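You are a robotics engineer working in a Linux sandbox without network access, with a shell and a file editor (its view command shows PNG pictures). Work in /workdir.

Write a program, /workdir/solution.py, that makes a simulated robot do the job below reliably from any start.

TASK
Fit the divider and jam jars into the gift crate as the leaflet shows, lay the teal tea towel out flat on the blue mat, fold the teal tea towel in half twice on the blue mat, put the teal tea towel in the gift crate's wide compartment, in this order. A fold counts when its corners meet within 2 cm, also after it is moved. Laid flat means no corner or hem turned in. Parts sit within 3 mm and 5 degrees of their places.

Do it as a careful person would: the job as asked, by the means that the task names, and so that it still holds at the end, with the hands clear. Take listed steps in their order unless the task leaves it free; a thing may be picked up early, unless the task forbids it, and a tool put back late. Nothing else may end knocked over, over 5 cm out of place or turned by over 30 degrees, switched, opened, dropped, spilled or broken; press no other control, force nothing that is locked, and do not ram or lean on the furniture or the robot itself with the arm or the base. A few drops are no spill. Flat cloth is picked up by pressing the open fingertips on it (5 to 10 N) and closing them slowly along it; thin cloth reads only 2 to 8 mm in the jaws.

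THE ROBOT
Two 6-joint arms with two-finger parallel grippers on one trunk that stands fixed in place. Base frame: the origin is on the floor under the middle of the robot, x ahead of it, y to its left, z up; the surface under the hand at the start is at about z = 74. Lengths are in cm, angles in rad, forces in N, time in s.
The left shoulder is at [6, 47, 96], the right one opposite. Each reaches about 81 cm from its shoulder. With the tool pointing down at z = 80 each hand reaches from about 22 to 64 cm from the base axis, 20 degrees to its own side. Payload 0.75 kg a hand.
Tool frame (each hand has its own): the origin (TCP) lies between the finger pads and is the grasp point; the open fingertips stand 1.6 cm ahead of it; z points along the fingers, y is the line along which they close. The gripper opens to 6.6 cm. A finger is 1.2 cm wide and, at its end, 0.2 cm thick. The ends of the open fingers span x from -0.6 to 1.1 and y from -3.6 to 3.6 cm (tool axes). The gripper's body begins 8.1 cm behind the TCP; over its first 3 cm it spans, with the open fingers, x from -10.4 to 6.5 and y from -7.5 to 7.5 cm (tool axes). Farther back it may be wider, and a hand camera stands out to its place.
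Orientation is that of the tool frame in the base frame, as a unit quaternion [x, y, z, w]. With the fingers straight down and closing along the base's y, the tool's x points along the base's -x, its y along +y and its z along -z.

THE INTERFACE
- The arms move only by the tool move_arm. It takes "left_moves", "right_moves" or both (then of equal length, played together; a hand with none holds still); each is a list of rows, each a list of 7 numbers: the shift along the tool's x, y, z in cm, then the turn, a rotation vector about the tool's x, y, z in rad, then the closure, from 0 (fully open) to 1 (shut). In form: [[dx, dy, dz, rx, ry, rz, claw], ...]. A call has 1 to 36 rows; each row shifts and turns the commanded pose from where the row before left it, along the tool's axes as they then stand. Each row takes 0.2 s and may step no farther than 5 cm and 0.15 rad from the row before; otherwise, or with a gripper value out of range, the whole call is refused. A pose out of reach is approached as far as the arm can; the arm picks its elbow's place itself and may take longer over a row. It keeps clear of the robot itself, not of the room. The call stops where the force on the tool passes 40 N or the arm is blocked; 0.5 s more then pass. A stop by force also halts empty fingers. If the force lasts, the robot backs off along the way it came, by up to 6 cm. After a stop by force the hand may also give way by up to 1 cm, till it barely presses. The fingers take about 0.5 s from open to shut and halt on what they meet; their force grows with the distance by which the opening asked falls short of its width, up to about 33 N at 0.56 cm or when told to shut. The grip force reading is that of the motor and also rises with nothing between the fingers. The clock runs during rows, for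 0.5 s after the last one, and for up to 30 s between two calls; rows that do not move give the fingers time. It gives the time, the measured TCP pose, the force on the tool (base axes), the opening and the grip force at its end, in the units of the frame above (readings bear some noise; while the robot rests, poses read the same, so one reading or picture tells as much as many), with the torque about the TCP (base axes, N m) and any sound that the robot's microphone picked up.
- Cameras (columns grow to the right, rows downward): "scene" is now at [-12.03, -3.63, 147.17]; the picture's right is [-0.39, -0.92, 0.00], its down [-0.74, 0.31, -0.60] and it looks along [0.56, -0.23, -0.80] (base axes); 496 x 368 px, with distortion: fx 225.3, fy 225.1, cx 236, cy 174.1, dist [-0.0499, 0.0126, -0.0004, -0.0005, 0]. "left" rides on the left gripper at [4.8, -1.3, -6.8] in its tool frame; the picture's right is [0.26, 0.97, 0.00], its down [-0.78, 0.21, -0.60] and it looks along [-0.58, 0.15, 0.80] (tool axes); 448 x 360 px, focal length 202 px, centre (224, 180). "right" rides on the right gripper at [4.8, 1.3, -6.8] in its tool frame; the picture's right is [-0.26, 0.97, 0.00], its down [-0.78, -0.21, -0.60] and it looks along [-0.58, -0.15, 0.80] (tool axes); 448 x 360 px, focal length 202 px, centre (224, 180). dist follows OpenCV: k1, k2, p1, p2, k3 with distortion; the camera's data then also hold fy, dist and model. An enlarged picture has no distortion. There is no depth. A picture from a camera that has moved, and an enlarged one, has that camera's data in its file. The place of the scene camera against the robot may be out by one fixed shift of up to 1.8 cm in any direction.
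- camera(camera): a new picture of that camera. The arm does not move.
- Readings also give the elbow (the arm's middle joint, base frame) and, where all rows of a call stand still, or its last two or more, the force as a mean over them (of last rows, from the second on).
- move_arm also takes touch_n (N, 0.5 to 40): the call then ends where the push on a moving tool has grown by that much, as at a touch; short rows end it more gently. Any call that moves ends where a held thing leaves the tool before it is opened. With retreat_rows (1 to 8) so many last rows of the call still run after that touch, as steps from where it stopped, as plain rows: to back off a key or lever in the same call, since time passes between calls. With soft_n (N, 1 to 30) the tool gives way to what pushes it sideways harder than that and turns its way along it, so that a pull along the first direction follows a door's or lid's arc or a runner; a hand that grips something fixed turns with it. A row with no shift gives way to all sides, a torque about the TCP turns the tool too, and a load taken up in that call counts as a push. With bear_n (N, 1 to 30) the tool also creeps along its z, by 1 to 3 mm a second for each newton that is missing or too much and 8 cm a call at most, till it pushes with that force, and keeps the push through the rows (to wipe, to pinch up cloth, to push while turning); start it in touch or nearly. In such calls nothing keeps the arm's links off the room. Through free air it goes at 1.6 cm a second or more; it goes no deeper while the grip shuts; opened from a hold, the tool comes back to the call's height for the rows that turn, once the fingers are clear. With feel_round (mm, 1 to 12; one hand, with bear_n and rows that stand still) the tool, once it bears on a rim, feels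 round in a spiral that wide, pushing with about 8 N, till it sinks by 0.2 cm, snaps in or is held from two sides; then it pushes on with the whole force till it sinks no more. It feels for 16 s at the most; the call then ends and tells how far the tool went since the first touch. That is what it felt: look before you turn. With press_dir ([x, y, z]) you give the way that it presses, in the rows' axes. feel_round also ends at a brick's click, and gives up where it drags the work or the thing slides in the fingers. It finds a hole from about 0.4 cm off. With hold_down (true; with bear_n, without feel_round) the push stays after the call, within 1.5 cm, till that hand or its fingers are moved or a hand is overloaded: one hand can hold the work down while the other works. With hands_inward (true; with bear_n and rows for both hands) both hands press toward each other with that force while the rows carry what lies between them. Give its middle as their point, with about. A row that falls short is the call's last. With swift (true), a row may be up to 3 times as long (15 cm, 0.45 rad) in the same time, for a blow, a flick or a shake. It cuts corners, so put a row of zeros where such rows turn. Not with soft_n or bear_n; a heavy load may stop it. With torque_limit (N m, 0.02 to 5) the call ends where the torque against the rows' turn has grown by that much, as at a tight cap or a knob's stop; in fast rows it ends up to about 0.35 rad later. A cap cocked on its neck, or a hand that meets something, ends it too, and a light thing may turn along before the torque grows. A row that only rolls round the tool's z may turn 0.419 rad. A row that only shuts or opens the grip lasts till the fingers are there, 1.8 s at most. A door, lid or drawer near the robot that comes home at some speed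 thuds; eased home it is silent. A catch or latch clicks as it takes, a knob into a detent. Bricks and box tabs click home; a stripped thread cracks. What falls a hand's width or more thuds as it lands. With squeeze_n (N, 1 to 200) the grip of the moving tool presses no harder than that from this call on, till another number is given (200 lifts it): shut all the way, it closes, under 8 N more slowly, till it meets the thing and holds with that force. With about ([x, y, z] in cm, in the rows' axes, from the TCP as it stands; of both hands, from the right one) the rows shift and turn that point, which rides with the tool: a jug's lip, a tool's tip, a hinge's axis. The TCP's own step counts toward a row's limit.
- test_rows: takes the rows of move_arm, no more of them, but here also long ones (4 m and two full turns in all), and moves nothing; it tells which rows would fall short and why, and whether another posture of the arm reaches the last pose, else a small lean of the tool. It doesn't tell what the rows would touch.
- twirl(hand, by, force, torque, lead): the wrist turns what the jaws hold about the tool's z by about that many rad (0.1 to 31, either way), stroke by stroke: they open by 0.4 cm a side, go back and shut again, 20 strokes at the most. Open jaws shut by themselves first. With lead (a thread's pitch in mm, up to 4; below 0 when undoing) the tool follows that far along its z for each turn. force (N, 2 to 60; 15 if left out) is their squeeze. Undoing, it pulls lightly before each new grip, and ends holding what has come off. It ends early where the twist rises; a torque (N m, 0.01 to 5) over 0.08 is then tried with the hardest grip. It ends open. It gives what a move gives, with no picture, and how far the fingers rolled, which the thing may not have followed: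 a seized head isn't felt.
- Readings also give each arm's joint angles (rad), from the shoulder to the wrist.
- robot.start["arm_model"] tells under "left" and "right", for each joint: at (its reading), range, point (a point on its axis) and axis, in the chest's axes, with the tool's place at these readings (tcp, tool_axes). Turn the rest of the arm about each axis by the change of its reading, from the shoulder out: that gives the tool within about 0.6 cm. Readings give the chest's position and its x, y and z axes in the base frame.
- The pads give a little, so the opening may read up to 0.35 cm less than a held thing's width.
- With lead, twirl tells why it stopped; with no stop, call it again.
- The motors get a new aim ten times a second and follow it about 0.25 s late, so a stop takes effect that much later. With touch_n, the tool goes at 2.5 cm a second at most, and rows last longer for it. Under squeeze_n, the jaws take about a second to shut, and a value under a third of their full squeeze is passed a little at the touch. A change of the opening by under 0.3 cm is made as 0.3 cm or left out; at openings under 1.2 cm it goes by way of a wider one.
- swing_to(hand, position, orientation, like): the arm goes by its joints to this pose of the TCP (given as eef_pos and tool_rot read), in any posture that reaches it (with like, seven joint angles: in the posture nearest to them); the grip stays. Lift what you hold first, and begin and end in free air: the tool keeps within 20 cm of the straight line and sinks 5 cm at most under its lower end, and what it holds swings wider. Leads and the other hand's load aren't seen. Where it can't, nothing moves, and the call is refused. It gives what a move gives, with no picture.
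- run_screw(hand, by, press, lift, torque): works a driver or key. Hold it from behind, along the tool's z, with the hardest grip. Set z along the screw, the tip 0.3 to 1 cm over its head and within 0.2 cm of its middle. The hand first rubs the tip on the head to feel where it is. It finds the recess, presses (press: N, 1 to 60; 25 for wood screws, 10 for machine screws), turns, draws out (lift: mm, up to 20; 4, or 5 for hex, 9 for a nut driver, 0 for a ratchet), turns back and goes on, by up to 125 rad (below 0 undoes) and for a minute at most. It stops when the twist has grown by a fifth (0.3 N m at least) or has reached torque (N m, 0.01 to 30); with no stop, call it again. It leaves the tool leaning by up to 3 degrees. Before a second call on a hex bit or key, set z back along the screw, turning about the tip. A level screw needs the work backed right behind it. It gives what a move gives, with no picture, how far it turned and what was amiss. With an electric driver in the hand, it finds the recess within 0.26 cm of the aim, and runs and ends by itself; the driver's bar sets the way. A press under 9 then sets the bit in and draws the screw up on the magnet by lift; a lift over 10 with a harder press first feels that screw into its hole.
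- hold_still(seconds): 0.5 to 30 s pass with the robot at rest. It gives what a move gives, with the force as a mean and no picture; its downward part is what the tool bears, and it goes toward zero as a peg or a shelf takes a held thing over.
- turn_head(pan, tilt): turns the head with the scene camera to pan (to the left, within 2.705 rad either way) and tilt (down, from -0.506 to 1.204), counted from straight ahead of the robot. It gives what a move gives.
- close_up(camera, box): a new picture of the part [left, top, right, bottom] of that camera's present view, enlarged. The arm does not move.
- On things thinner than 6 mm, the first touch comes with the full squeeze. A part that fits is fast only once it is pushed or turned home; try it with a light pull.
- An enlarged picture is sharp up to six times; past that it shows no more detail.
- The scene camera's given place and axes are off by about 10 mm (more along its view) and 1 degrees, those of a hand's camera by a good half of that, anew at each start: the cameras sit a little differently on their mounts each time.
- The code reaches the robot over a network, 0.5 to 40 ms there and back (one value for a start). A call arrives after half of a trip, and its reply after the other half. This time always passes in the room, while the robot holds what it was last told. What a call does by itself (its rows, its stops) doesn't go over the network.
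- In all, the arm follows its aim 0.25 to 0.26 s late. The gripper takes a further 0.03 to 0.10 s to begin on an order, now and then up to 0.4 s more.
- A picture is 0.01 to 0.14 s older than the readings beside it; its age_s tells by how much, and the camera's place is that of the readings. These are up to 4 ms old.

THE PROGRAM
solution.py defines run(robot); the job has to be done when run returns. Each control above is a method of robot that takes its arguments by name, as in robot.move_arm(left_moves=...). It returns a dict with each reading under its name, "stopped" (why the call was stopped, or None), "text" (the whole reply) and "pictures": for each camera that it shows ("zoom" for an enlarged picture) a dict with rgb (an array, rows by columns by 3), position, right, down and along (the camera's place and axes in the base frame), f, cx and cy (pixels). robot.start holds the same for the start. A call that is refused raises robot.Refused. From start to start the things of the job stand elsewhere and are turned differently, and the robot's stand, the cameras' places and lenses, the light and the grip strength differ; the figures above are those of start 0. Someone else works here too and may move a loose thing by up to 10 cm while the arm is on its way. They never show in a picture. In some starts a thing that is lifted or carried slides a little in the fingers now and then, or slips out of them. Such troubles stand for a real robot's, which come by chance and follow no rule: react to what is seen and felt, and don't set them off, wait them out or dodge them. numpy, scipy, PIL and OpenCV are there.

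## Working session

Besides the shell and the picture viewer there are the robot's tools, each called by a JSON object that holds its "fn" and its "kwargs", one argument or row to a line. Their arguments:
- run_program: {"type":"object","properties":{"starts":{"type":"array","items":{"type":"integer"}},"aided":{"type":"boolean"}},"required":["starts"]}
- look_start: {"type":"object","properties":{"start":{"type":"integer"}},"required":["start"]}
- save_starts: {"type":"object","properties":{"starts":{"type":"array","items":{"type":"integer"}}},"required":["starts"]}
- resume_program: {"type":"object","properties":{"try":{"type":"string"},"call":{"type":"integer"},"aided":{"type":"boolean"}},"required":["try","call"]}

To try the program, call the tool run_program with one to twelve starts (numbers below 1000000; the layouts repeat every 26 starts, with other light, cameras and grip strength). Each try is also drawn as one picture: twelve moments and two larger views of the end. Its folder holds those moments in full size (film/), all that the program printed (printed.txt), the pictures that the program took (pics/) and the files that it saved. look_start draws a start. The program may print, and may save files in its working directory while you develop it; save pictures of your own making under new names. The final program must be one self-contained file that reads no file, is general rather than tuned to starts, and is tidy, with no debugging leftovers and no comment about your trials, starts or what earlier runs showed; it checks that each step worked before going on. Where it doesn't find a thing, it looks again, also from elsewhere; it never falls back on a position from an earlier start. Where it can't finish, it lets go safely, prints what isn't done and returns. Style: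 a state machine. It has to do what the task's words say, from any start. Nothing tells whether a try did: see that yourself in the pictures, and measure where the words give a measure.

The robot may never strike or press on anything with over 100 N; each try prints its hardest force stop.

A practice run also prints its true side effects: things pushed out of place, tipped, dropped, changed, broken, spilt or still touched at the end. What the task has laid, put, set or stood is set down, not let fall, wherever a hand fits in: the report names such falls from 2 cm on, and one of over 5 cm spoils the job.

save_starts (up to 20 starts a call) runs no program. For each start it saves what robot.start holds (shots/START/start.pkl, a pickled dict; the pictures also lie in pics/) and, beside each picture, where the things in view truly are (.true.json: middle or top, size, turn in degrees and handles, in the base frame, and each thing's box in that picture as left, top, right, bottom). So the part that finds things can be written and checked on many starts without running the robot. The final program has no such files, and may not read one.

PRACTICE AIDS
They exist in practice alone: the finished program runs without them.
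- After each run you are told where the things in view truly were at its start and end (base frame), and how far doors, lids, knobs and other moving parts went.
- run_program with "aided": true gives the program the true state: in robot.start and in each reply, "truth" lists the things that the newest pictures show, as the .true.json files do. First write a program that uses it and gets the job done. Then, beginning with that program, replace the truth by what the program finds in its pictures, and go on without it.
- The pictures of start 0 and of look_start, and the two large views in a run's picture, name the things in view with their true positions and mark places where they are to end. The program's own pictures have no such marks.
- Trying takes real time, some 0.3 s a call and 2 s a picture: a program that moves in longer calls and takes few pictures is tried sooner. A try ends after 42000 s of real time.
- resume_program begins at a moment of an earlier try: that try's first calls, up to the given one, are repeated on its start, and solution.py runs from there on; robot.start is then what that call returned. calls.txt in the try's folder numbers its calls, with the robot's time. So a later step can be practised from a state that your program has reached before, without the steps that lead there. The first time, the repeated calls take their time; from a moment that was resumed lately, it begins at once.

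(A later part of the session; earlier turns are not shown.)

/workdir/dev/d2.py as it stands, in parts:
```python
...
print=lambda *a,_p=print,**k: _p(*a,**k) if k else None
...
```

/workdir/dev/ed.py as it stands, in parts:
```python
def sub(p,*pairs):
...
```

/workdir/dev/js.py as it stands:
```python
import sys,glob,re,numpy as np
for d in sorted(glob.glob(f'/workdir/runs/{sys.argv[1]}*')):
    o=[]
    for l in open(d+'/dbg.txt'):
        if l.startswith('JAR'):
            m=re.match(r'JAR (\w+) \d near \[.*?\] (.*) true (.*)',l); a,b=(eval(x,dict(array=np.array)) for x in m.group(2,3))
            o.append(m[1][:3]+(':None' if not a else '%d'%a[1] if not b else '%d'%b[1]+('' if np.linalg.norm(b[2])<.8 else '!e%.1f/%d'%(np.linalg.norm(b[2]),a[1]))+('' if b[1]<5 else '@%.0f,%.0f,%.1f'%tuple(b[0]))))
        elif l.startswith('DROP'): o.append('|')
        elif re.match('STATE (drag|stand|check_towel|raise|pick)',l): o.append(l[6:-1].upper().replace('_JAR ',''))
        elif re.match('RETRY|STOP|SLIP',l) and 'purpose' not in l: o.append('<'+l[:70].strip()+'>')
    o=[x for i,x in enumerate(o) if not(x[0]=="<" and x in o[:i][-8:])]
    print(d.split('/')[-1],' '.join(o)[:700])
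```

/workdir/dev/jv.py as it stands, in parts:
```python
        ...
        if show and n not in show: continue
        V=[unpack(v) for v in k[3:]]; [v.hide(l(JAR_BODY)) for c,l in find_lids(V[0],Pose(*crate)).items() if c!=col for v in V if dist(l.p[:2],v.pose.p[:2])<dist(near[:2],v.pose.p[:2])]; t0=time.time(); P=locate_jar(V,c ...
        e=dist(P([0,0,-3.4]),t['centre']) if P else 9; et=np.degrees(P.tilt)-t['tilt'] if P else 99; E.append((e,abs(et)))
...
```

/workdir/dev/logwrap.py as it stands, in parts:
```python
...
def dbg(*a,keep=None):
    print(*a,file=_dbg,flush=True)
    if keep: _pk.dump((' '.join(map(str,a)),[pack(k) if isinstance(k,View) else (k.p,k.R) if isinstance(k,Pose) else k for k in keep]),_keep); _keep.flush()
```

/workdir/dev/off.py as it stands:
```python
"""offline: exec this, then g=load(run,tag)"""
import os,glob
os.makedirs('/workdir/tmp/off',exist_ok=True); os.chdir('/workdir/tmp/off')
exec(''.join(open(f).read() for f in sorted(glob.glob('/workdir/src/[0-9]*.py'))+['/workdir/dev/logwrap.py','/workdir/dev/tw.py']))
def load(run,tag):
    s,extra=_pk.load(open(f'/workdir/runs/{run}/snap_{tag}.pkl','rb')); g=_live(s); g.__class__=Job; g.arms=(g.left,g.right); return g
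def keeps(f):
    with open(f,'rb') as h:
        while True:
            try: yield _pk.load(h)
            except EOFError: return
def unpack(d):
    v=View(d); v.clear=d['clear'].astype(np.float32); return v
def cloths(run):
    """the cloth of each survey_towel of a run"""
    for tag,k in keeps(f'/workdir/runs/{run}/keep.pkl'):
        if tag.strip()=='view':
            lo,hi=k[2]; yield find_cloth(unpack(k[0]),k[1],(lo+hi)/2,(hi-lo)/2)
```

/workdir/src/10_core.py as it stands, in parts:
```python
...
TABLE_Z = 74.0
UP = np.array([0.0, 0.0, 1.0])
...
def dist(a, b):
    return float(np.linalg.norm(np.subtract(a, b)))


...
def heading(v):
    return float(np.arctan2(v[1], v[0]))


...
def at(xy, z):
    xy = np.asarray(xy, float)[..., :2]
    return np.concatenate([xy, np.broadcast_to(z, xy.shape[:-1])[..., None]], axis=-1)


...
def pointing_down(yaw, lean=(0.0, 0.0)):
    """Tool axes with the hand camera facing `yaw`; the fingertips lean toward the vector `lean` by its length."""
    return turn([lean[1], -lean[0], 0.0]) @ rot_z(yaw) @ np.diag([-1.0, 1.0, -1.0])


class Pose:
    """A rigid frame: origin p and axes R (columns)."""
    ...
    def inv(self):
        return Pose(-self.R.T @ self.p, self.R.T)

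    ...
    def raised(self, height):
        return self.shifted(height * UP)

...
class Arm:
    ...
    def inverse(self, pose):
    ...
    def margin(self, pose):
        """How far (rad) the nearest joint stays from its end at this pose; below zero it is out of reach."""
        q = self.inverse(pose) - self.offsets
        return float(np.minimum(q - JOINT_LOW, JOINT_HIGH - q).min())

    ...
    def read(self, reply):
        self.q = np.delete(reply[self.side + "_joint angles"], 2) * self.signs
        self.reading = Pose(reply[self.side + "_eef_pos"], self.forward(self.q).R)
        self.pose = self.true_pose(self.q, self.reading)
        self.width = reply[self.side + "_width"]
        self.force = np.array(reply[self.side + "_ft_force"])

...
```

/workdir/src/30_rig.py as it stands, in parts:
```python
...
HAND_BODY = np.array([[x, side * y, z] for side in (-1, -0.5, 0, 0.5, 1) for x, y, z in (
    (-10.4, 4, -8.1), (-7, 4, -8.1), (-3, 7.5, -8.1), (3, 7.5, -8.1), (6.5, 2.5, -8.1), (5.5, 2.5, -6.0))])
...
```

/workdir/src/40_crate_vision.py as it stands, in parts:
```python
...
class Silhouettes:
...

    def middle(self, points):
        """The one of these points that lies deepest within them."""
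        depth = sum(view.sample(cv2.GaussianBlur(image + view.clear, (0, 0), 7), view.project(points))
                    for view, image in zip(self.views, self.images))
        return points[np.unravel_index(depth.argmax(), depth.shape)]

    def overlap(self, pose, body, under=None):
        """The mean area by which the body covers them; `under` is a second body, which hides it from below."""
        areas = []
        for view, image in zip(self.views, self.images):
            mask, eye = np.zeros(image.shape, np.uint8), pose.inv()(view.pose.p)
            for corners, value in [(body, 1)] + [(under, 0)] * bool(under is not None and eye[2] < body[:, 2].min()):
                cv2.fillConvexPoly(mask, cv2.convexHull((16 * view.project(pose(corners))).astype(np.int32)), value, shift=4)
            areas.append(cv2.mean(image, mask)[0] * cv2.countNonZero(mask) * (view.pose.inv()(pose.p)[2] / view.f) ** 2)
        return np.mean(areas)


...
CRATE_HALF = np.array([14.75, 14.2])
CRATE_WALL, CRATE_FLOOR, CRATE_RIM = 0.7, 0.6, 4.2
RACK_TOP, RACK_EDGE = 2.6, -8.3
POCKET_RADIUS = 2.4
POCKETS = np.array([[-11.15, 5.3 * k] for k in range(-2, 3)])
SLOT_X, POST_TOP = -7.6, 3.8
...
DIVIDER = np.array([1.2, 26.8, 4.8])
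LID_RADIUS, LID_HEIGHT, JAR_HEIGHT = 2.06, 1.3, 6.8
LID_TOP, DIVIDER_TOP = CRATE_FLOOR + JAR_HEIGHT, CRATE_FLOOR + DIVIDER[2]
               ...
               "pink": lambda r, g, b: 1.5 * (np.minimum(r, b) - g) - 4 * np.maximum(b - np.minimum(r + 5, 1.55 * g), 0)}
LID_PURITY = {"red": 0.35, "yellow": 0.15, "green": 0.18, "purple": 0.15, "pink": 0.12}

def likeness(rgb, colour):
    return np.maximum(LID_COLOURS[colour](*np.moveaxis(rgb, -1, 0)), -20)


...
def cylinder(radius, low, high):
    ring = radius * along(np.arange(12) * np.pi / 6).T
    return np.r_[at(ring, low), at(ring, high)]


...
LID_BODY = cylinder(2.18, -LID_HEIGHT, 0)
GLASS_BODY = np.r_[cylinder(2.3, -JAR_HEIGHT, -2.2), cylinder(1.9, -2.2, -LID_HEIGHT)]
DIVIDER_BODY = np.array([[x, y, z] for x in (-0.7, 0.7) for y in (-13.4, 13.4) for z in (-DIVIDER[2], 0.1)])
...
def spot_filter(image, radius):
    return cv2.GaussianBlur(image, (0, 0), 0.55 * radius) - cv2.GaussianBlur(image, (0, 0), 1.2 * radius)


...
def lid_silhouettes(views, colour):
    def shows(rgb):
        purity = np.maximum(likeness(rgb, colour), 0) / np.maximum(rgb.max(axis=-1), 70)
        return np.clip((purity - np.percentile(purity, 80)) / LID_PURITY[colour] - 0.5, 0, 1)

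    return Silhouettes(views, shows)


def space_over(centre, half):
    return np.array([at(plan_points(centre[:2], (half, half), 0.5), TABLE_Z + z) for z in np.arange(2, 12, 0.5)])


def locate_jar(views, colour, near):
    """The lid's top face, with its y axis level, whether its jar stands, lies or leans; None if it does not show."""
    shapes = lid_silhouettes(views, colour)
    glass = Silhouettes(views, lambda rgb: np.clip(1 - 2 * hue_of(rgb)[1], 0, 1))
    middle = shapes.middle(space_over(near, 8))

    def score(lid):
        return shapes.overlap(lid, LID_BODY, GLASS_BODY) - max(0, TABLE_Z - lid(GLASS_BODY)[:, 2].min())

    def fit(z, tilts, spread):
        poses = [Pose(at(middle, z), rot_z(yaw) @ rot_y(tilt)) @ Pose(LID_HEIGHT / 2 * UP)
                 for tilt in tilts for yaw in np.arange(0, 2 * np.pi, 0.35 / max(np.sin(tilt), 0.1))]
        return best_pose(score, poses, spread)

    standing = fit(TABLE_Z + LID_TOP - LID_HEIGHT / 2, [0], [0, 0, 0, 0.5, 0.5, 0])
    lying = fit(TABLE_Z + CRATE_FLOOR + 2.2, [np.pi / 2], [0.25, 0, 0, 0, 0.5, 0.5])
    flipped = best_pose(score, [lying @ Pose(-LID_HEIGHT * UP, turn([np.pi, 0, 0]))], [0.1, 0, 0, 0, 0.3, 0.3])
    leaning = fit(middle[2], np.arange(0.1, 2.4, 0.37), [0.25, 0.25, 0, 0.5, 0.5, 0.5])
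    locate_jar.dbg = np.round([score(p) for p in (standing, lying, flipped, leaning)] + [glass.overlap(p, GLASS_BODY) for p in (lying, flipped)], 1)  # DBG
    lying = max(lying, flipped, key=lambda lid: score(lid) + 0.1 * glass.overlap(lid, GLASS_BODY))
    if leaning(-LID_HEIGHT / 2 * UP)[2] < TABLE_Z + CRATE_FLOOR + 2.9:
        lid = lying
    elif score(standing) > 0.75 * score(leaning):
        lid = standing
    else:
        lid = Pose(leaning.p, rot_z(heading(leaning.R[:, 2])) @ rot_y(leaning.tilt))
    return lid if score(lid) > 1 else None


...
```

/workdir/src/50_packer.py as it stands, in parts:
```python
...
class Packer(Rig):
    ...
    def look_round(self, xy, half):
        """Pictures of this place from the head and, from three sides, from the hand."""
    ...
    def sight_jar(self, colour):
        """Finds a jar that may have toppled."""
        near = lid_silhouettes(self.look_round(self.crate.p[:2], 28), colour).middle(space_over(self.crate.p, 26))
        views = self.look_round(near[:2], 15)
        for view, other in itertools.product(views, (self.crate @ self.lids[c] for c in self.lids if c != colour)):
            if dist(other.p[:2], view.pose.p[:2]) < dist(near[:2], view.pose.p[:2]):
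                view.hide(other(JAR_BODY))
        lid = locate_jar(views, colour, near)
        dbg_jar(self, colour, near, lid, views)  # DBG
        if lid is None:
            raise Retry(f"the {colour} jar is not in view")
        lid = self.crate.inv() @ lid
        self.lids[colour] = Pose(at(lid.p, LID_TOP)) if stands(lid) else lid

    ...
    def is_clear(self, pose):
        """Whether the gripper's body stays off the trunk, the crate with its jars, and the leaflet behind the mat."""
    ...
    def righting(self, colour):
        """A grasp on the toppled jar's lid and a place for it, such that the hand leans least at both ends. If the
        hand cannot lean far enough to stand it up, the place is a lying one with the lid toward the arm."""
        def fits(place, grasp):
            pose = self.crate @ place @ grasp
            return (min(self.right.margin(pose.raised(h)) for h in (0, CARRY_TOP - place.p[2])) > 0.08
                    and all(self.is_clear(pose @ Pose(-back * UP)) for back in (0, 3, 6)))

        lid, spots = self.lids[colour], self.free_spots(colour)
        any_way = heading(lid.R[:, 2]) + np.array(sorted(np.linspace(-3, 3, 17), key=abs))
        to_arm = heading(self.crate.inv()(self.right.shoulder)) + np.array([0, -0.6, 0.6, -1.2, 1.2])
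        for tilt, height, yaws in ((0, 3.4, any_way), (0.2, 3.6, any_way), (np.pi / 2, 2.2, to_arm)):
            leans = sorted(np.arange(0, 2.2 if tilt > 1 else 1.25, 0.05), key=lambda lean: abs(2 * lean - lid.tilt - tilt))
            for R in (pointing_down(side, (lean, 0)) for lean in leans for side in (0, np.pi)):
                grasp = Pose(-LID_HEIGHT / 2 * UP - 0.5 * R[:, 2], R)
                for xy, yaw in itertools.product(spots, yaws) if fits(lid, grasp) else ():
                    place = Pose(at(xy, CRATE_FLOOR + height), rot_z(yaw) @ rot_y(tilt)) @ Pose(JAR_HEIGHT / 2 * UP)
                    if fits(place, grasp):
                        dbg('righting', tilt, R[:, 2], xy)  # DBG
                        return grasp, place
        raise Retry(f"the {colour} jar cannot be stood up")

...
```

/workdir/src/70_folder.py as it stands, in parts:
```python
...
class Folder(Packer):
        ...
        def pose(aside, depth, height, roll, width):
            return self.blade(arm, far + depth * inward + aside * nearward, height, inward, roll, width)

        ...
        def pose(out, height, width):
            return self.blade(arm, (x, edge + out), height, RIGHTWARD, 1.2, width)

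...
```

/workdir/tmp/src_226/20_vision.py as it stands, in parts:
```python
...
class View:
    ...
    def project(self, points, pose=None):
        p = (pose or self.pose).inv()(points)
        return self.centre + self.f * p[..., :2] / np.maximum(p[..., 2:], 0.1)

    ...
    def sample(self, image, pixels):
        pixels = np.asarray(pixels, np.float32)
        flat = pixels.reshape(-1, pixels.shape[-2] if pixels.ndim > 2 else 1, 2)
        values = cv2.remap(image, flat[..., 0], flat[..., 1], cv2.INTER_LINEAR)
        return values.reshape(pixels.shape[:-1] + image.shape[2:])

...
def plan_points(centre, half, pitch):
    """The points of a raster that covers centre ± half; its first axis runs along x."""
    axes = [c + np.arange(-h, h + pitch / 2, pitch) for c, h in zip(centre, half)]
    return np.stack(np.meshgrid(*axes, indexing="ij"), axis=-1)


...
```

{"fn": "run_program", "kwargs": {
  "starts": [38,41,7,2,11,20],
  "aided": true
}}

```text
start 38: the program ran to its end; ended at 1725 s after 923 calls; force stops 0; side effects: none; picture: runs/229_start38/film.png
truly, at the start (base frame, cm): crate divider middle [45.8, -45.3, 77.0], turned -103.0 degrees; strawberry jam jar middle [47.7, -57.8, 78.0], turned -103.0 degrees; quince jam jar middle [53.3, -52.4, 78.0], turned -103.0 degrees; gooseberry jam jar middle [38.9, -55.8, 78.0], turned -103.0 degrees; rhubarb jam jar middle [36.1, -48.5, 78.0], turned -103.0 degrees; blackberry jam jar middle [44.7, -50.4, 78.0], turned -103.0 degrees; teal tea towel middle [48.3, 22.9, 75.5], its own corners [[52.8, 5.2, 74.1], [67.4, 14.2, 74.1], [29.7, 28.8, 74.1], [34.4, 16.7, 74.1]], 37% lying open; blue mat top [45.0, -7.0, 74.0], turned -90.0 degrees; gift crate's wide compartment top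 [44.5, -51.2, 74.6], turned -103.0 degrees; gift crate middle [45.3, -47.7, 76.1], turned -103.0 degrees
truly, at the end (base frame, cm): crate divider middle [47.0, -40.0, 77.0], turned -103.0 degrees; strawberry jam jar middle [37.5, -34.2, 78.0], turned 151.0 degrees; quince jam jar middle [42.7, -35.5, 78.0], turned 126.0 degrees; gooseberry jam jar middle [48.0, -36.6, 78.0], turned -158.0 degrees; rhubarb jam jar middle [52.9, -37.7, 78.0], turned -102.0 degrees; blackberry jam jar middle [58.1, -38.9, 78.0], turned -99.0 degrees; teal tea towel middle [48.3, 22.9, 75.5], its own corners [[52.8, 5.2, 74.1], [67.4, 14.2, 74.1], [29.7, 28.8, 74.1], [34.4, 16.7, 74.1]], 37% lying open; blue mat top [45.0, -7.0, 74.0], turned -90.0 degrees; gift crate's wide compartment top [44.7, -50.9, 74.6], turned -102.0 degrees; gift crate middle [45.5, -47.4, 76.1], turned -102.0 degrees

start 41: the program ran to its end; ended at 1688 s after 884 calls; force stops 0; side effects: none; picture: runs/229_start41/film.png
truly, at the start (base frame, cm): crate divider middle [51.0, -53.6, 77.0], turned 111.0 degrees; strawberry jam jar middle [42.5, -44.3, 78.0], turned 111.0 degrees; quince jam jar middle [40.9, -51.9, 78.0], turned 111.0 degrees; gooseberry jam jar middle [50.9, -41.0, 78.0], turned 111.0 degrees; rhubarb jam jar middle [57.3, -45.5, 78.0], turned 111.0 degrees; blackberry jam jar middle [49.1, -48.7, 78.0], turned 111.0 degrees; teal tea towel middle [47.2, 18.5, 75.5], its own corners [[54.6, 1.9, 74.1], [67.5, 13.2, 74.1], [27.9, 21.2, 74.1], [34.3, 10.1, 74.1]], 37% lying open; blue mat top [45.0, -7.0, 74.0], turned -90.0 degrees; gift crate's wide compartment top [48.8, -48.0, 74.6], turned 111.0 degrees; gift crate middle [50.1, -51.3, 76.1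], turned 111.0 degrees
truly, at the end (base frame, cm): crate divider middle [52.9, -58.7, 77.0], turned 111.0 degrees; strawberry jam jar middle [42.5, -44.7, 78.0], turned 111.0 degrees; quince jam jar middle [59.0, -60.2, 78.0], turned 111.0 degrees; gooseberry jam jar middle [50.9, -41.4, 78.0], turned 111.0 degrees; rhubarb jam jar middle [52.9, -54.3, 76.8], turned -159.0 degrees; blackberry jam jar middle [44.3, -66.6, 78.7], turned 69.0 degrees; teal tea towel middle [47.2, 18.5, 75.5], its own corners [[54.6, 1.9, 74.1], [67.5, 13.2, 74.1], [27.9, 21.2, 74.1], [34.3, 10.1, 74.1]], 37% lying open; blue mat top [45.0, -7.0, 74.0], turned -90.0 degrees; gift crate's wide compartment top [48.8, -48.4, 74.6], turned 111.0 degrees; gift crate middle [50.1, -51.7, 76.1], turned 111.0 degrees

start 7: the program ran to its end; ended at 1352 s after 804 calls; force stops 0; side effects: none; picture: runs/229_start7/film.png
truly, at the start (base frame, cm): crate divider middle [53.8, -39.8, 77.0], turned -86.0 degrees; strawberry jam jar middle [59.1, -51.3, 78.0], turned -86.0 degrees; quince jam jar middle [63.0, -44.5, 78.0], turned -86.0 degrees; gooseberry jam jar middle [50.2, -51.9, 78.0], turned -86.0 degrees; rhubarb jam jar middle [45.4, -45.7, 78.0], turned -86.0 degrees; blackberry jam jar middle [54.2, -45.1, 78.0], turned -86.0 degrees; teal tea towel middle [40.3, 27.7, 75.4], its own corners [[51.6, 13.1, 74.1], [61.3, 27.3, 74.1], [20.9, 25.6, 74.1], [29.0, 16.1, 74.1]], 37% lying open; blue mat top [45.0, 3.0, 74.0], turned -90.0 degrees; gift crate's wide compartment top [54.2, -45.9, 74.6], turned -86.0 degrees; gift crate middle [54.0, -42.3, 76.1], turned -86.0 degrees
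truly, at the end (base frame, cm): crate divider middle [59.8, -35.4, 77.0], turned -78.0 degrees; strawberry jam jar middle [51.3, -40.8, 76.8], turned -77.0 degrees; quince jam jar middle [54.0, -33.0, 78.0], turned -34.0 degrees; gooseberry jam jar middle [59.2, -31.8, 78.0], turned 132.0 degrees; rhubarb jam jar middle [64.3, -30.9, 78.0], turned -75.0 degrees; blackberry jam jar middle [69.6, -29.6, 78.0], turned -79.0 degrees; teal tea towel middle [40.3, 27.7, 75.4], its own corners [[51.6, 13.1, 74.1], [61.3, 27.3, 74.1], [20.9, 25.6, 74.1], [29.0, 16.1, 74.1]], 37% lying open; blue mat top [45.0, 3.0, 74.0], turned -90.0 degrees; gift crate's wide compartment top [62.2, -46.3, 74.6], turned -78.0 degrees

start 2: the program ran to its end; ended at 1150 s after 609 calls; force stops 0; side effects: none; picture: runs/229_start2/film.png
truly, at the start (base frame, cm): crate divider middle [50.6, -40.5, 77.0], turned -5.0 degrees; strawberry jam jar middle [62.7, -37.0, 78.0], turned -5.0 degrees; quince jam jar middle [56.6, -32.2, 78.0], turned -5.0 degrees; gooseberry jam jar middle [62.0, -45.9, 78.0], turned -5.0 degrees; rhubarb jam jar middle [55.2, -49.7, 78.0], turned -5.0 degrees; blackberry jam jar middle [55.9, -40.9, 78.0], turned -5.0 degrees; teal tea towel middle [47.5, 28.4, 75.5], its own corners [[52.0, 10.7, 74.1], [66.6, 19.8, 74.1], [28.9, 34.3, 74.1], [33.5, 22.2, 74.1]], 37% lying open; blue mat top [45.0, 3.0, 74.0], turned -90.0 degrees; gift crate's wide compartment top [56.7, -41.0, 74.6], turned -5.0 degrees; gift crate middle [53.1, -40.7, 76.1], turned -5.0 degrees
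truly, at the end (base frame, cm): crate divider middle [45.3, -40.2, 77.0], turned -5.0 degrees; strawberry jam jar middle [62.5, -37.0, 78.0], turned -5.0 degrees; quince jam jar middle [40.7, -44.4, 79.6], turned -64.0 degrees; gooseberry jam jar middle [61.9, -45.9, 78.0], turned -6.0 degrees; rhubarb jam jar middle [52.8, -39.1, 76.8], turned 16.0 degrees; blackberry jam jar middle [42.7, -29.3, 78.0], turned -5.0 degrees; teal tea towel middle [47.5, 28.4, 75.5], its own corners [[52.0, 10.7, 74.1], [66.6, 19.8, 74.1], [28.9, 34.3, 74.1], [33.5, 22.2, 74.1]], 37% lying open; blue mat top [45.0, 3.0, 74.0], turned -90.0 degrees; gift crate's wide compartment top [56.4, -41.0, 74.6], turned -5.0 degrees; gift crate middle [52.8, -40.7, 76.1], turned -5.0 degrees

start 11: the program ran to its end; ended at 998 s after 582 calls; force stops 0; side effects: none; picture: runs/229_start11/film.png
truly, at the start (base frame, cm): crate divider middle [51.4, -51.7, 77.0], turned 135.0 degrees; strawberry jam jar middle [39.8, -46.5, 78.0], turned 135.0 degrees; quince jam jar middle [41.4, -54.1, 78.0], turned 135.0 degrees; gooseberry jam jar middle [46.2, -40.1, 78.0], turned 135.0 degrees; rhubarb jam jar middle [53.8, -41.7, 78.0], turned 135.0 degrees; blackberry jam jar middle [47.6, -47.9, 78.0], turned 135.0 degrees; teal tea towel middle [46.0, 20.6, 75.5], its own corners [[58.5, 7.4, 74.1], [66.9, 22.3, 74.1], [26.9, 16.9, 74.1], [36.7, 8.5, 74.1]], 37% lying open; blue mat top [45.0, -7.0, 74.0], turned -90.0 degrees; gift crate's wide compartment top [47.1, -47.4, 74.6], turned 135.0 degrees; gift crate middle [49.6, -49.9, 76.1], turned 135.0 degrees
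truly, at the end (base frame, cm): crate divider middle [55.2, -55.6, 77.0], turned 135.0 degrees; strawberry jam jar middle [65.3, -50.7, 78.0], turned 119.0 degrees; quince jam jar middle [61.5, -54.3, 78.0], turned 135.0 degrees; gooseberry jam jar middle [57.8, -58.0, 78.0], turned -17.0 degrees; rhubarb jam jar middle [54.1, -61.9, 78.0], turned 59.0 degrees; blackberry jam jar middle [50.3, -65.6, 78.0], turned 136.0 degrees; teal tea towel middle [46.0, 20.6, 75.5], its own corners [[58.5, 7.4, 74.1], [66.9, 22.3, 74.1], [26.9, 16.9, 74.1], [36.7, 8.5, 74.1]], 37% lying open; blue mat top [45.0, -7.0, 74.0], turned -90.0 degrees; gift crate's wide compartment top [47.3, -47.6, 74.6], turned 135.0 degrees; gift crate middle [49.8, -50.2, 76.1], turned 135.0 degrees

start 20: the program ran to its end; ended at 1482 s after 798 calls; force stops 0; side effects: none; picture: runs/229_start20/film.png
truly, at the start (base frame, cm): crate divider middle [46.2, -43.5, 77.0], turned -104.0 degrees; strawberry jam jar middle [47.7, -56.0, 78.0], turned -104.0 degrees; quince jam jar middle [53.4, -50.8, 78.0], turned -104.0 degrees; gooseberry jam jar middle [39.0, -53.8, 78.0], turned -104.0 degrees; rhubarb jam jar middle [36.4, -46.5, 78.0], turned -104.0 degrees; blackberry jam jar middle [44.9, -48.6, 78.0], turned -104.0 degrees; teal tea towel middle [41.5, 23.2, 75.5], its own corners [[53.9, 9.8, 74.1], [62.4, 24.6, 74.1], [22.3, 19.5, 74.1], [32.1, 11.0, 74.1]], 37% lying open; blue mat top [40.0, -7.0, 74.0], turned -90.0 degrees; gift crate's wide compartment top [44.7, -49.4, 74.6], turned -104.0 degrees; gift crate middle [45.6, -45.9, 76.1], turned -104.0 degrees
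truly, at the end (base frame, cm): crate divider middle [47.4, -38.1, 77.0], turned -104.0 degrees; strawberry jam jar middle [38.1, -32.0, 78.0], turned -107.0 degrees; quince jam jar middle [43.2, -33.3, 78.0], turned -97.0 degrees; gooseberry jam jar middle [48.5, -34.6, 78.0], turned -102.0 degrees; rhubarb jam jar middle [53.6, -35.8, 78.0], turned -104.0 degrees; blackberry jam jar middle [58.8, -37.2, 78.0], turned 53.0 degrees; teal tea towel middle [41.5, 23.2, 75.5], its own corners [[53.9, 9.8, 74.1], [62.4, 24.6, 74.1], [22.3, 19.5, 74.1], [32.1, 11.0, 74.1]], 37% lying open; blue mat top [40.0, -7.0, 74.0], turned -90.0 degrees; gift crate's wide compartment top [44.8, -48.9, 74.6], turned -104.0 degrees; gift crate middle [45.7, -45.5, 76.1], turned -104.0 degrees
```

```bash
cd /workdir && python3 dev/js.py 229
```

```text
229_start11 | pin91@-4,-1,2.8 | yel0 pin91@-4,-1,2.8 <RETRY place_jars the yellow jar does not go into its pocket> yel0 pin91@-4,-1,2.8 | pin91@-4,-1,2.9 pur0 | red0 pin91@-4,-1,2.9 | gre92@0,-6,2.8 pin91@-4,-0,2.8 STAND442 gre91@6,-6,2.8 pin0 gre91@6,-6,2.9 STAND530 gre0 CHECK_TOWEL 582
229_start2 | pur0 | pin0!e3.2/81 STAND163 pin92@-0,2,2.9 | yel:None <RETRY check_strays the yellow jar is not in view> yel:None yel:None yel:None yel:None yel:None yel:None yel:None yel:None yel:None yel:None yel:None yel:None yel:None yel:None yel:None yel:None yel:None yel:None yel:None yel:None
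229_start20 | pin0 | pur91@-2,10,2.8 | yel91@6,1,2.9 pur91@-2,10,2.9 | yel91@6,1,2.8 gre0 pur91@-2,10,2.8 | red68@-12,-8,5.9 yel91@6,1,2.8 pur91@-2,10,2.8 STAND353 red0 yel91@6,1,2.8 pur91@-2,10,2.8 <STOP stopped in row 5 (right hand): the held thing left the tool; the> <SLIP [ 0.74 -6.47 14.51]> <RETRY place_jars a part slipped out of the fingers> red0 yel91@6,1,2.8 pur91@-2,10,2.8 <STOP stopped in row 7 (right hand): the held thing left the tool; the> <SLIP [ 0.48 -5.95 15.53]> red0 yel91@6,1,2.8 pur91@-2,10,2.8 yel91@6,1,2.8 pur91@-2,10,2.8 DRAG591 yel91@6,1,2.8 pur91@-2,6,2.8 STAND630 yel91@6,1,2.8 pur0 yel91@6,1,2.8 STAND716 yel0 <STOP stopped in row 5 (right hand): the held thing left the tool; th
229_start38 | pin0 | pur0 | yel91@-2,-1,2.8 | red91!e5.6/90@-4,-9,2.8 yel91@-2,-1,2.8 | red91!e5.6/90@-4,-10,2.8 yel91@-2,-1,2.8 gre91@12,-8,2.8 STAND341 red91!e5.6/90@-4,-10,2.8 yel0 gre91@12,-8,2.8 red91!e5.7/90@-4,-10,2.8 gre91@12,-8,2.8 DRAG459 red91@-4,-7,2.8 gre91@12,-8,2.8 DRAG501 red91@-4,-7,2.8 gre91@9,-6,2.8 STAND543 red91@-4,-7,2.8 gre91@4,-0,2.8 STAND591 red91@-4,-7,2.8 gre0 red91@-4,-7,2.8 DRAG676 red92@-2,-6,2.8 STAND699 red92@4,-0,2.8 STAND732 red92@4,-0,2.8 STAND765 red92@4,-0,2.8 STAND798 red92@4,-0,2.8 STAND831 red92@4,-0,2.8 STAND863 red0 CHECK_TOWEL 923
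229_start41 | yel0 | pin92!e5.5/90@-3,-2,2.8 | pin92@-3,-2,2.8 pur32!e1.5/0@-12,11,4.8 <RETRY place_jars the purple jar is not where it was> pin92@-3,-2,2.8 pur32!e1.5/0@-12,11,4.8 pin92@-3,-2,2.8 pur32!e1.5/0@-12,11,4.8 pin92@-3,-2,2.8 pur32!e1.5/0@-12,11,4.8 pin92@-3,-2,2.8 pur32!e1.5/0@-12,11,4.8 pin92@-3,-2,2.8 pur32!e1.5/0@-12,11,4.8 pin92@-3,-2,2.8 pur32!e1.5/0@-12,11,4.8 pin92@-3,-2,2.8 pur32!e1.5/0@-12,11,4.8 pin92@-3,-2,2.8 pur32!e1.5/0@-12,11,4.8 <RETRY place_jars the grip missed> pin92@-3,-2,2.8 pur31!e1.4/0@-12,11,4.7 pin92@-3,-2,2.8 pur31!e1.4/0@-12,11,4.7 pin92@-3,-2,2.8 pur31!e1.4/0@-12,11,4.7 pin92@-3,-2,2.8 pur31!e1.4/0@-12,11,4.7 pin92@-3,-2,2.8 pur31!e1.4/0@-12,11,4.7 pin92@-3,-2,2.8 
229_start7 | pur0 | pin0 STAND171 pin0 | yel91@-2,-3,2.8 | red91!e5.4/90@-4,-9,2.8 yel91@-2,0,2.8 | red92!e5.6/90@-4,-10,2.8 yel90@-2,4,2.8 gre91@-2,-4,2.8 STAND364 red92!e5.6/90@-4,-10,2.8 yel0 gre91@-2,-4,2.8 red92!e5.6/90@-4,-10,2.8 gre91@-2,-4,2.8 STAND482 red92!e5.6/90@-4,-10,2.8 gre0 red92!e5.6/90@-4,-10,2.8 DRAG566 red92!e5.5/90@-4,-10,2.8 DRAG592 <RETRY check_crate the crate could not be made out>
```

```bash
cd /workdir && python3 dev/jv.py '228*,229*' | cut -c1-90; grep "JAR pink" runs/229_start7/dbg.txt | head -1 | cut -c1-150;  grep "JAR yel" runs/229_start2/dbg.txt | head -1| cut -c1-150; grep -E "righting|JAR red" runs/229_start38/dbg.txt | tail -6| cut -c1-150
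```

```text
4 15 red tilt 92 err 5.5 -2 [ -8.3   3.    2.8   4.1  -9.8 -11.7]
21 32 purple tilt 91 err 0.8 0 [ -7.8   3.6   2.1   3.8 -22.8  -1.9]
27 32 purple tilt 91 err 0.8 0 [ -8.    3.6   2.3   3.9 -22.9  -2. ]
33 38 pink tilt 65 err 2.7 -65 [ 3.   1.6  0.5  2.3 -5.9 -0.5]
50 t7 yellow tilt 69 err 9.0 99 [ -0.8   0.5  -0.4   1.1 -18.6  -9. ]
62 t2 pink tilt 0 err 3.2 81 [  2.   -0.8  -1.5   4.3 -26.   -6. ]
64 t2 yellow tilt 65 err 9.0 99 [ -9.8  -0.9  -1.8   0.4 -18.3 -21.9]
79 38 red tilt 91 err 5.6 -1 [ -9.2   2.8   1.4   3.2   5.  -12.9]
92 41 pink tilt 92 err 5.5 -1 [-3.1  3.2  3.2  4.  -9.6 -7.7]
93 41 purple tilt 32 err 1.5 -32 [ 8.6 -1.  -1.5 11.2 -2.4 15.6]
94 41 purple tilt 31 err 1.4 -31 [  8.4  -0.8  -1.2  11.  -15.7  15.8]
99 t7 red tilt 91 err 5.5 -1 [ -7.7   3.1   2.8   3.8  -2.8 -15.2]
105 t7 red tilt 92 err 5.5 -2 [ -8.3   3.3   1.6   3.6   4.8 -14.1]
106 median [0.38 1.  ] p90 [1.14 2.22] 0.9s
JAR pink 4 near [-7.9  1.6 11.5] (array([-7.8,  1.8, 12. ]), 6) true (array([-7.6,  1.6,  8.8]), 0, array([ 0.1,  0.5, -0.2]))
JAR yellow 4 near [ 8.8 -3.8  2.1] None true (array([-11.7,  -4.6,   5.7]), 65, None)
righting 1.5707963267948966 [ 1.    0.   -0.02] [3.55 0.  ]
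JAR red 4 near [ 3.2 -2.9  3.5] (array([ 4.1, -3.4,  2.8]), 90) true (array([ 3.5, -0.3,  2.8]), 92, array([0.2, 0.3, 0. ]))
righting 1.5707963267948966 [ 1.    0.   -0.02] [3.55 0.  ]
JAR red 4 near [ 2.1 -2.6  3.5] (array([ 2.1, -3.1,  2.8]), 90) true (array([ 3.8, -0.3,  2.8]), 92, array([0.3, 0.2, 0. ]))
righting 0 [ 0.84  0.   -0.54] [3.55 0.  ]
JAR red 4 near [ 3.7 -0.7  6.5] (array([ 3.7, -0.5,  7.4]), 0) true (array([ 3.8, -0.4,  4. ]), 0, array([-0.1,  0.1,  0. ]))
```

```bash
cd /workdir && python3 dev/jv.py '228*,229*' '[33,50,62,64,79,99]' >/dev/null
```

```text
(no output)
```

View /workdir/tmp/m.png

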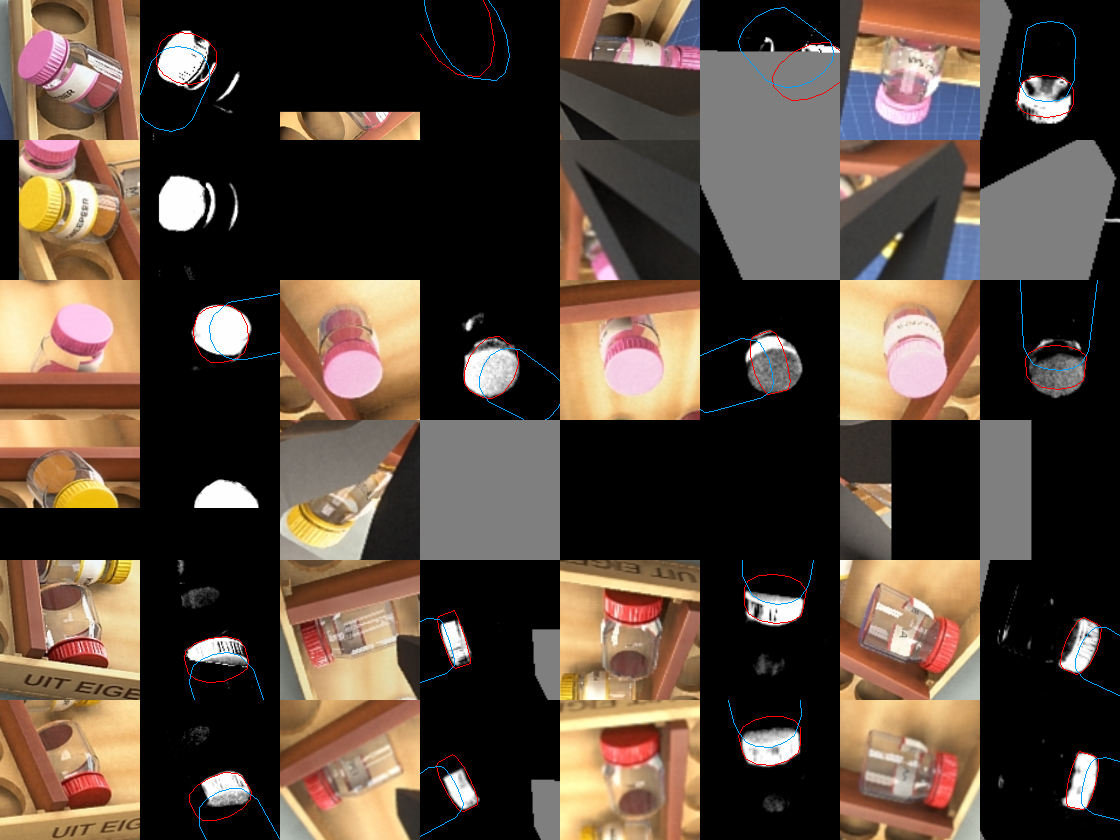

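```bash
cd /workdir && cat > tmp/e.py <<'E'
exec(open('/workdir/dev/ed.py').read())
sub('src/40_crate_vision.py',
(("    def middle(self, points):","    def overlap"),""),
('"pink": 0.12','"pink": 0.08'),
(("def space_over(","def locate_jar"),'''def find_spot(views, colour, centre, half):
    """The point over centre ± half at which the views agree best on a spot of a lid's size and this colour."""
    points = np.array([at(plan_points(centre[:2], (half, half), 0.5), TABLE_Z + z) for z in np.arange(2, 12, 0.5)])
    spots = [spot_filter(np.maximum(likeness(view.rgb, colour), 0) * view.clear, 1.6 * view.f / dist(view.pose.p, centre))
             for view in views]
    strength = sum(view.sample(np.maximum(spot, 0), view.project(points)) for view, spot in zip(views, spots))
    return points[np.unravel_index(strength.argmax(), strength.shape)]


def within_wood(points):
    """Which of these points, in the crate's frame, lie within the table, the crate or its fitted divider."""
    xy, (x, _, z) = points[:, :2], points.T
    inset = np.min(CRATE_HALF - np.abs(xy), axis=1)
    rack = (x < RACK_EDGE) & (np.linalg.norm(xy[:, None] - POCKETS, axis=-1).min(axis=1) > POCKET_RADIUS)
    return z < np.select([inset < 0, inset < CRATE_WALL, np.abs(x - SLOT_X) < DIVIDER[0] / 2, rack],
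                         [0, CRATE_RIM, DIVIDER_TOP, RACK_TOP], CRATE_FLOOR)


'''),
("def locate_jar(views, colour, near):","def locate_jar(views, colour, near, crate):"),
("middle = shapes.middle(space_over(near, 8))","middle = find_spot(views, colour, near, 8)"),
("- max(0, TABLE_Z - lid(GLASS_BODY)[:, 2].min())","- 60 * within_wood((crate.inv() @ lid)(JAR_CORE)).mean()"),
("GLASS_BODY = np","JAR_CORE = np.concatenate([cylinder(1.7, -z, z - JAR_HEIGHT) for z in np.linspace(0.7, 3.1, 5)])\nGLASS_BODY = np"),
("score(standing) > 0.75","score(standing) > 0.8"))
sub('src/50_packer.py',
("""        near = lid_silhouettes(self.look_round(self.crate.p[:2], 28), colour).middle(space_over(self.crate.p, 26))
""","""        views = self.look_round(self.crate.p[:2], 28)
        dbg('WIDE', colour, keep=views)  # DBG
        near = find_spot(views, colour, self.crate.p, 26)
"""),("locate_jar(views, colour, near)","locate_jar(views, colour, near, self.crate)"))
sub('dev/jv.py',("locate_jar(V,col,near)","locate_jar(V,col,near,Pose(*crate))"),("V=[unpack(v) for v in k[3:]];","V=[unpack(v) for v in k[3:]]; near=find_spot(V,col,crate[0],26);"))
E
python3 tmp/e.py; python3 dev/jv.py '227*,228*,229*' | cut -c1-90; cat > tmp/a.py <<'E'
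exec(open('/workdir/dev/off.py').read())
g=load('229_start38',765); lid=g.lids['red']; print(lid.p,g.crate(lid.p),g.crate.R@lid.R[:,2])
for lean in np.arange(.8,1.3,.1):
  for side in (0,np.pi):
    R=pointing_down(side,(lean,0)); grasp=Pose(-.65*UP-.5*R[:,2],R); p=g.crate@lid@grasp
    print(round(lean,1),side>0,[round(g.right.margin(p.raised(h)),2) for h in(0,12.6)],[g.is_clear(p@Pose(-b*UP)) for b in (0,3,6)],(p(HAND_BODY)[:,2].min()-74).round(1),g.right.inverse(p))
E
python3 tmp/a.py
```

```text
9 32 pink tilt 91 err 5.3 -1 [-6.7  4.3  4.   4.8 -6.1 -6.9]
30 15 red tilt 92 err 5.5 -2 [ -8.3   3.    2.8   4.1  -9.8 -11.7]
47 32 purple tilt 91 err 0.9 0 [ -7.8   3.6   2.1   3.7 -22.6  -2.5]
53 32 purple tilt 91 err 0.9 0 [ -8.    3.6   2.3   3.7 -22.6  -2.8]
57 32 purple tilt 91 err 0.8 0 [ -8.3   4.3   2.9   4.7 -19.4  -0.7]
59 38 pink tilt 65 err 4.8 16 [-0.3  2.7  1.   4.7 -2.6 -4. ]
76 t7 yellow tilt 69 err 17.3 59 [ -0.8   0.5  -0.4   1.3 -18.5  -9.2]
90 t2 yellow tilt 65 err 9.0 99 [ -9.8  -0.9  -1.8   0.6 -18.3 -21.9]
118 41 pink tilt 92 err 5.5 -2 [-3.1  3.7  3.6  4.3 -8.3 -9.6]
132 median [0.34 1.  ] p90 [0.64 2.  ] 1.2s
[ 4.09 -3.4   2.83] [ 41.13 -50.61  76.8 ] [-1. -0. -0.]
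0.8 False [-0.88, -0.05] [False, True, True] 1.7 [-0.15  0.41  2.59  2.96  0.63  0.04]
0.8 True [-0.88, -0.05] [False, True, True] 3.6 [-0.15  0.41  2.59  2.96  0.63 -3.1 ]
0.9 False [-0.85, -0.01] [False, True, True] 3.1 [-0.14  0.36  2.54  2.93  0.44  0.08]
0.9 True [-0.85, -0.01] [False, True, True] 4.5 [-0.14  0.36  2.54  2.93  0.44 -3.06]
1.0 False [-0.77, 0.13] [False, True, True] 4.4 [-0.13  0.33  2.49  2.85  0.25  0.17]
1.0 True [-0.77, 0.13] [True, True, True] 5.3 [-0.13  0.33  2.49  2.85  0.25 -2.97]
1.1 False [-0.37, 0.17] [True, True, True] 5.7 [-0.12  0.31  2.43  2.45  0.09  0.58]
1.1 True [-0.37, 0.27] [True, True, True] 6.1 [-0.12  0.31  2.43  2.45  0.09 -2.56]
1.2 False [-0.05, 0.11] [True, True, True] 7.0 [-0.11  0.31  2.36  0.41  0.11  2.63]
1.2 True [-0.05, 0.41] [True, True, True] 6.9 [-0.11  0.31  2.36  0.41  0.11 -0.51]
```

```bash
cd /workdir && cat > tmp/e.py <<'E'
exec(open('/workdir/dev/ed.py').read())
sub('src/50_packer.py',
("to_arm = heading(self.crate.inv()(self.right.shoulder)) + np.array([0, -0.6, 0.6, -1.2, 1.2])","crosswise = heading(self.crate.inv()(self.right.shoulder)) + np.array([-1.2, 1.2, -1.6, 1.6, -0.8, 0.8])"),
("2.2, to_arm)","2.2, crosswise)"),("the place is a lying one with the lid toward the arm.","the place is one where it lies across the arm's direction."))
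E
python3 tmp/e.py; bash dev/mk.sh d2 dev/tw.py; sed -i 's/if not(x\[0\]=="<" and x in o\[:i\]\[-8:\])/if x=="|" or x not in o[:i][-8:]/' dev/js.py
```

```text
(no output)
```

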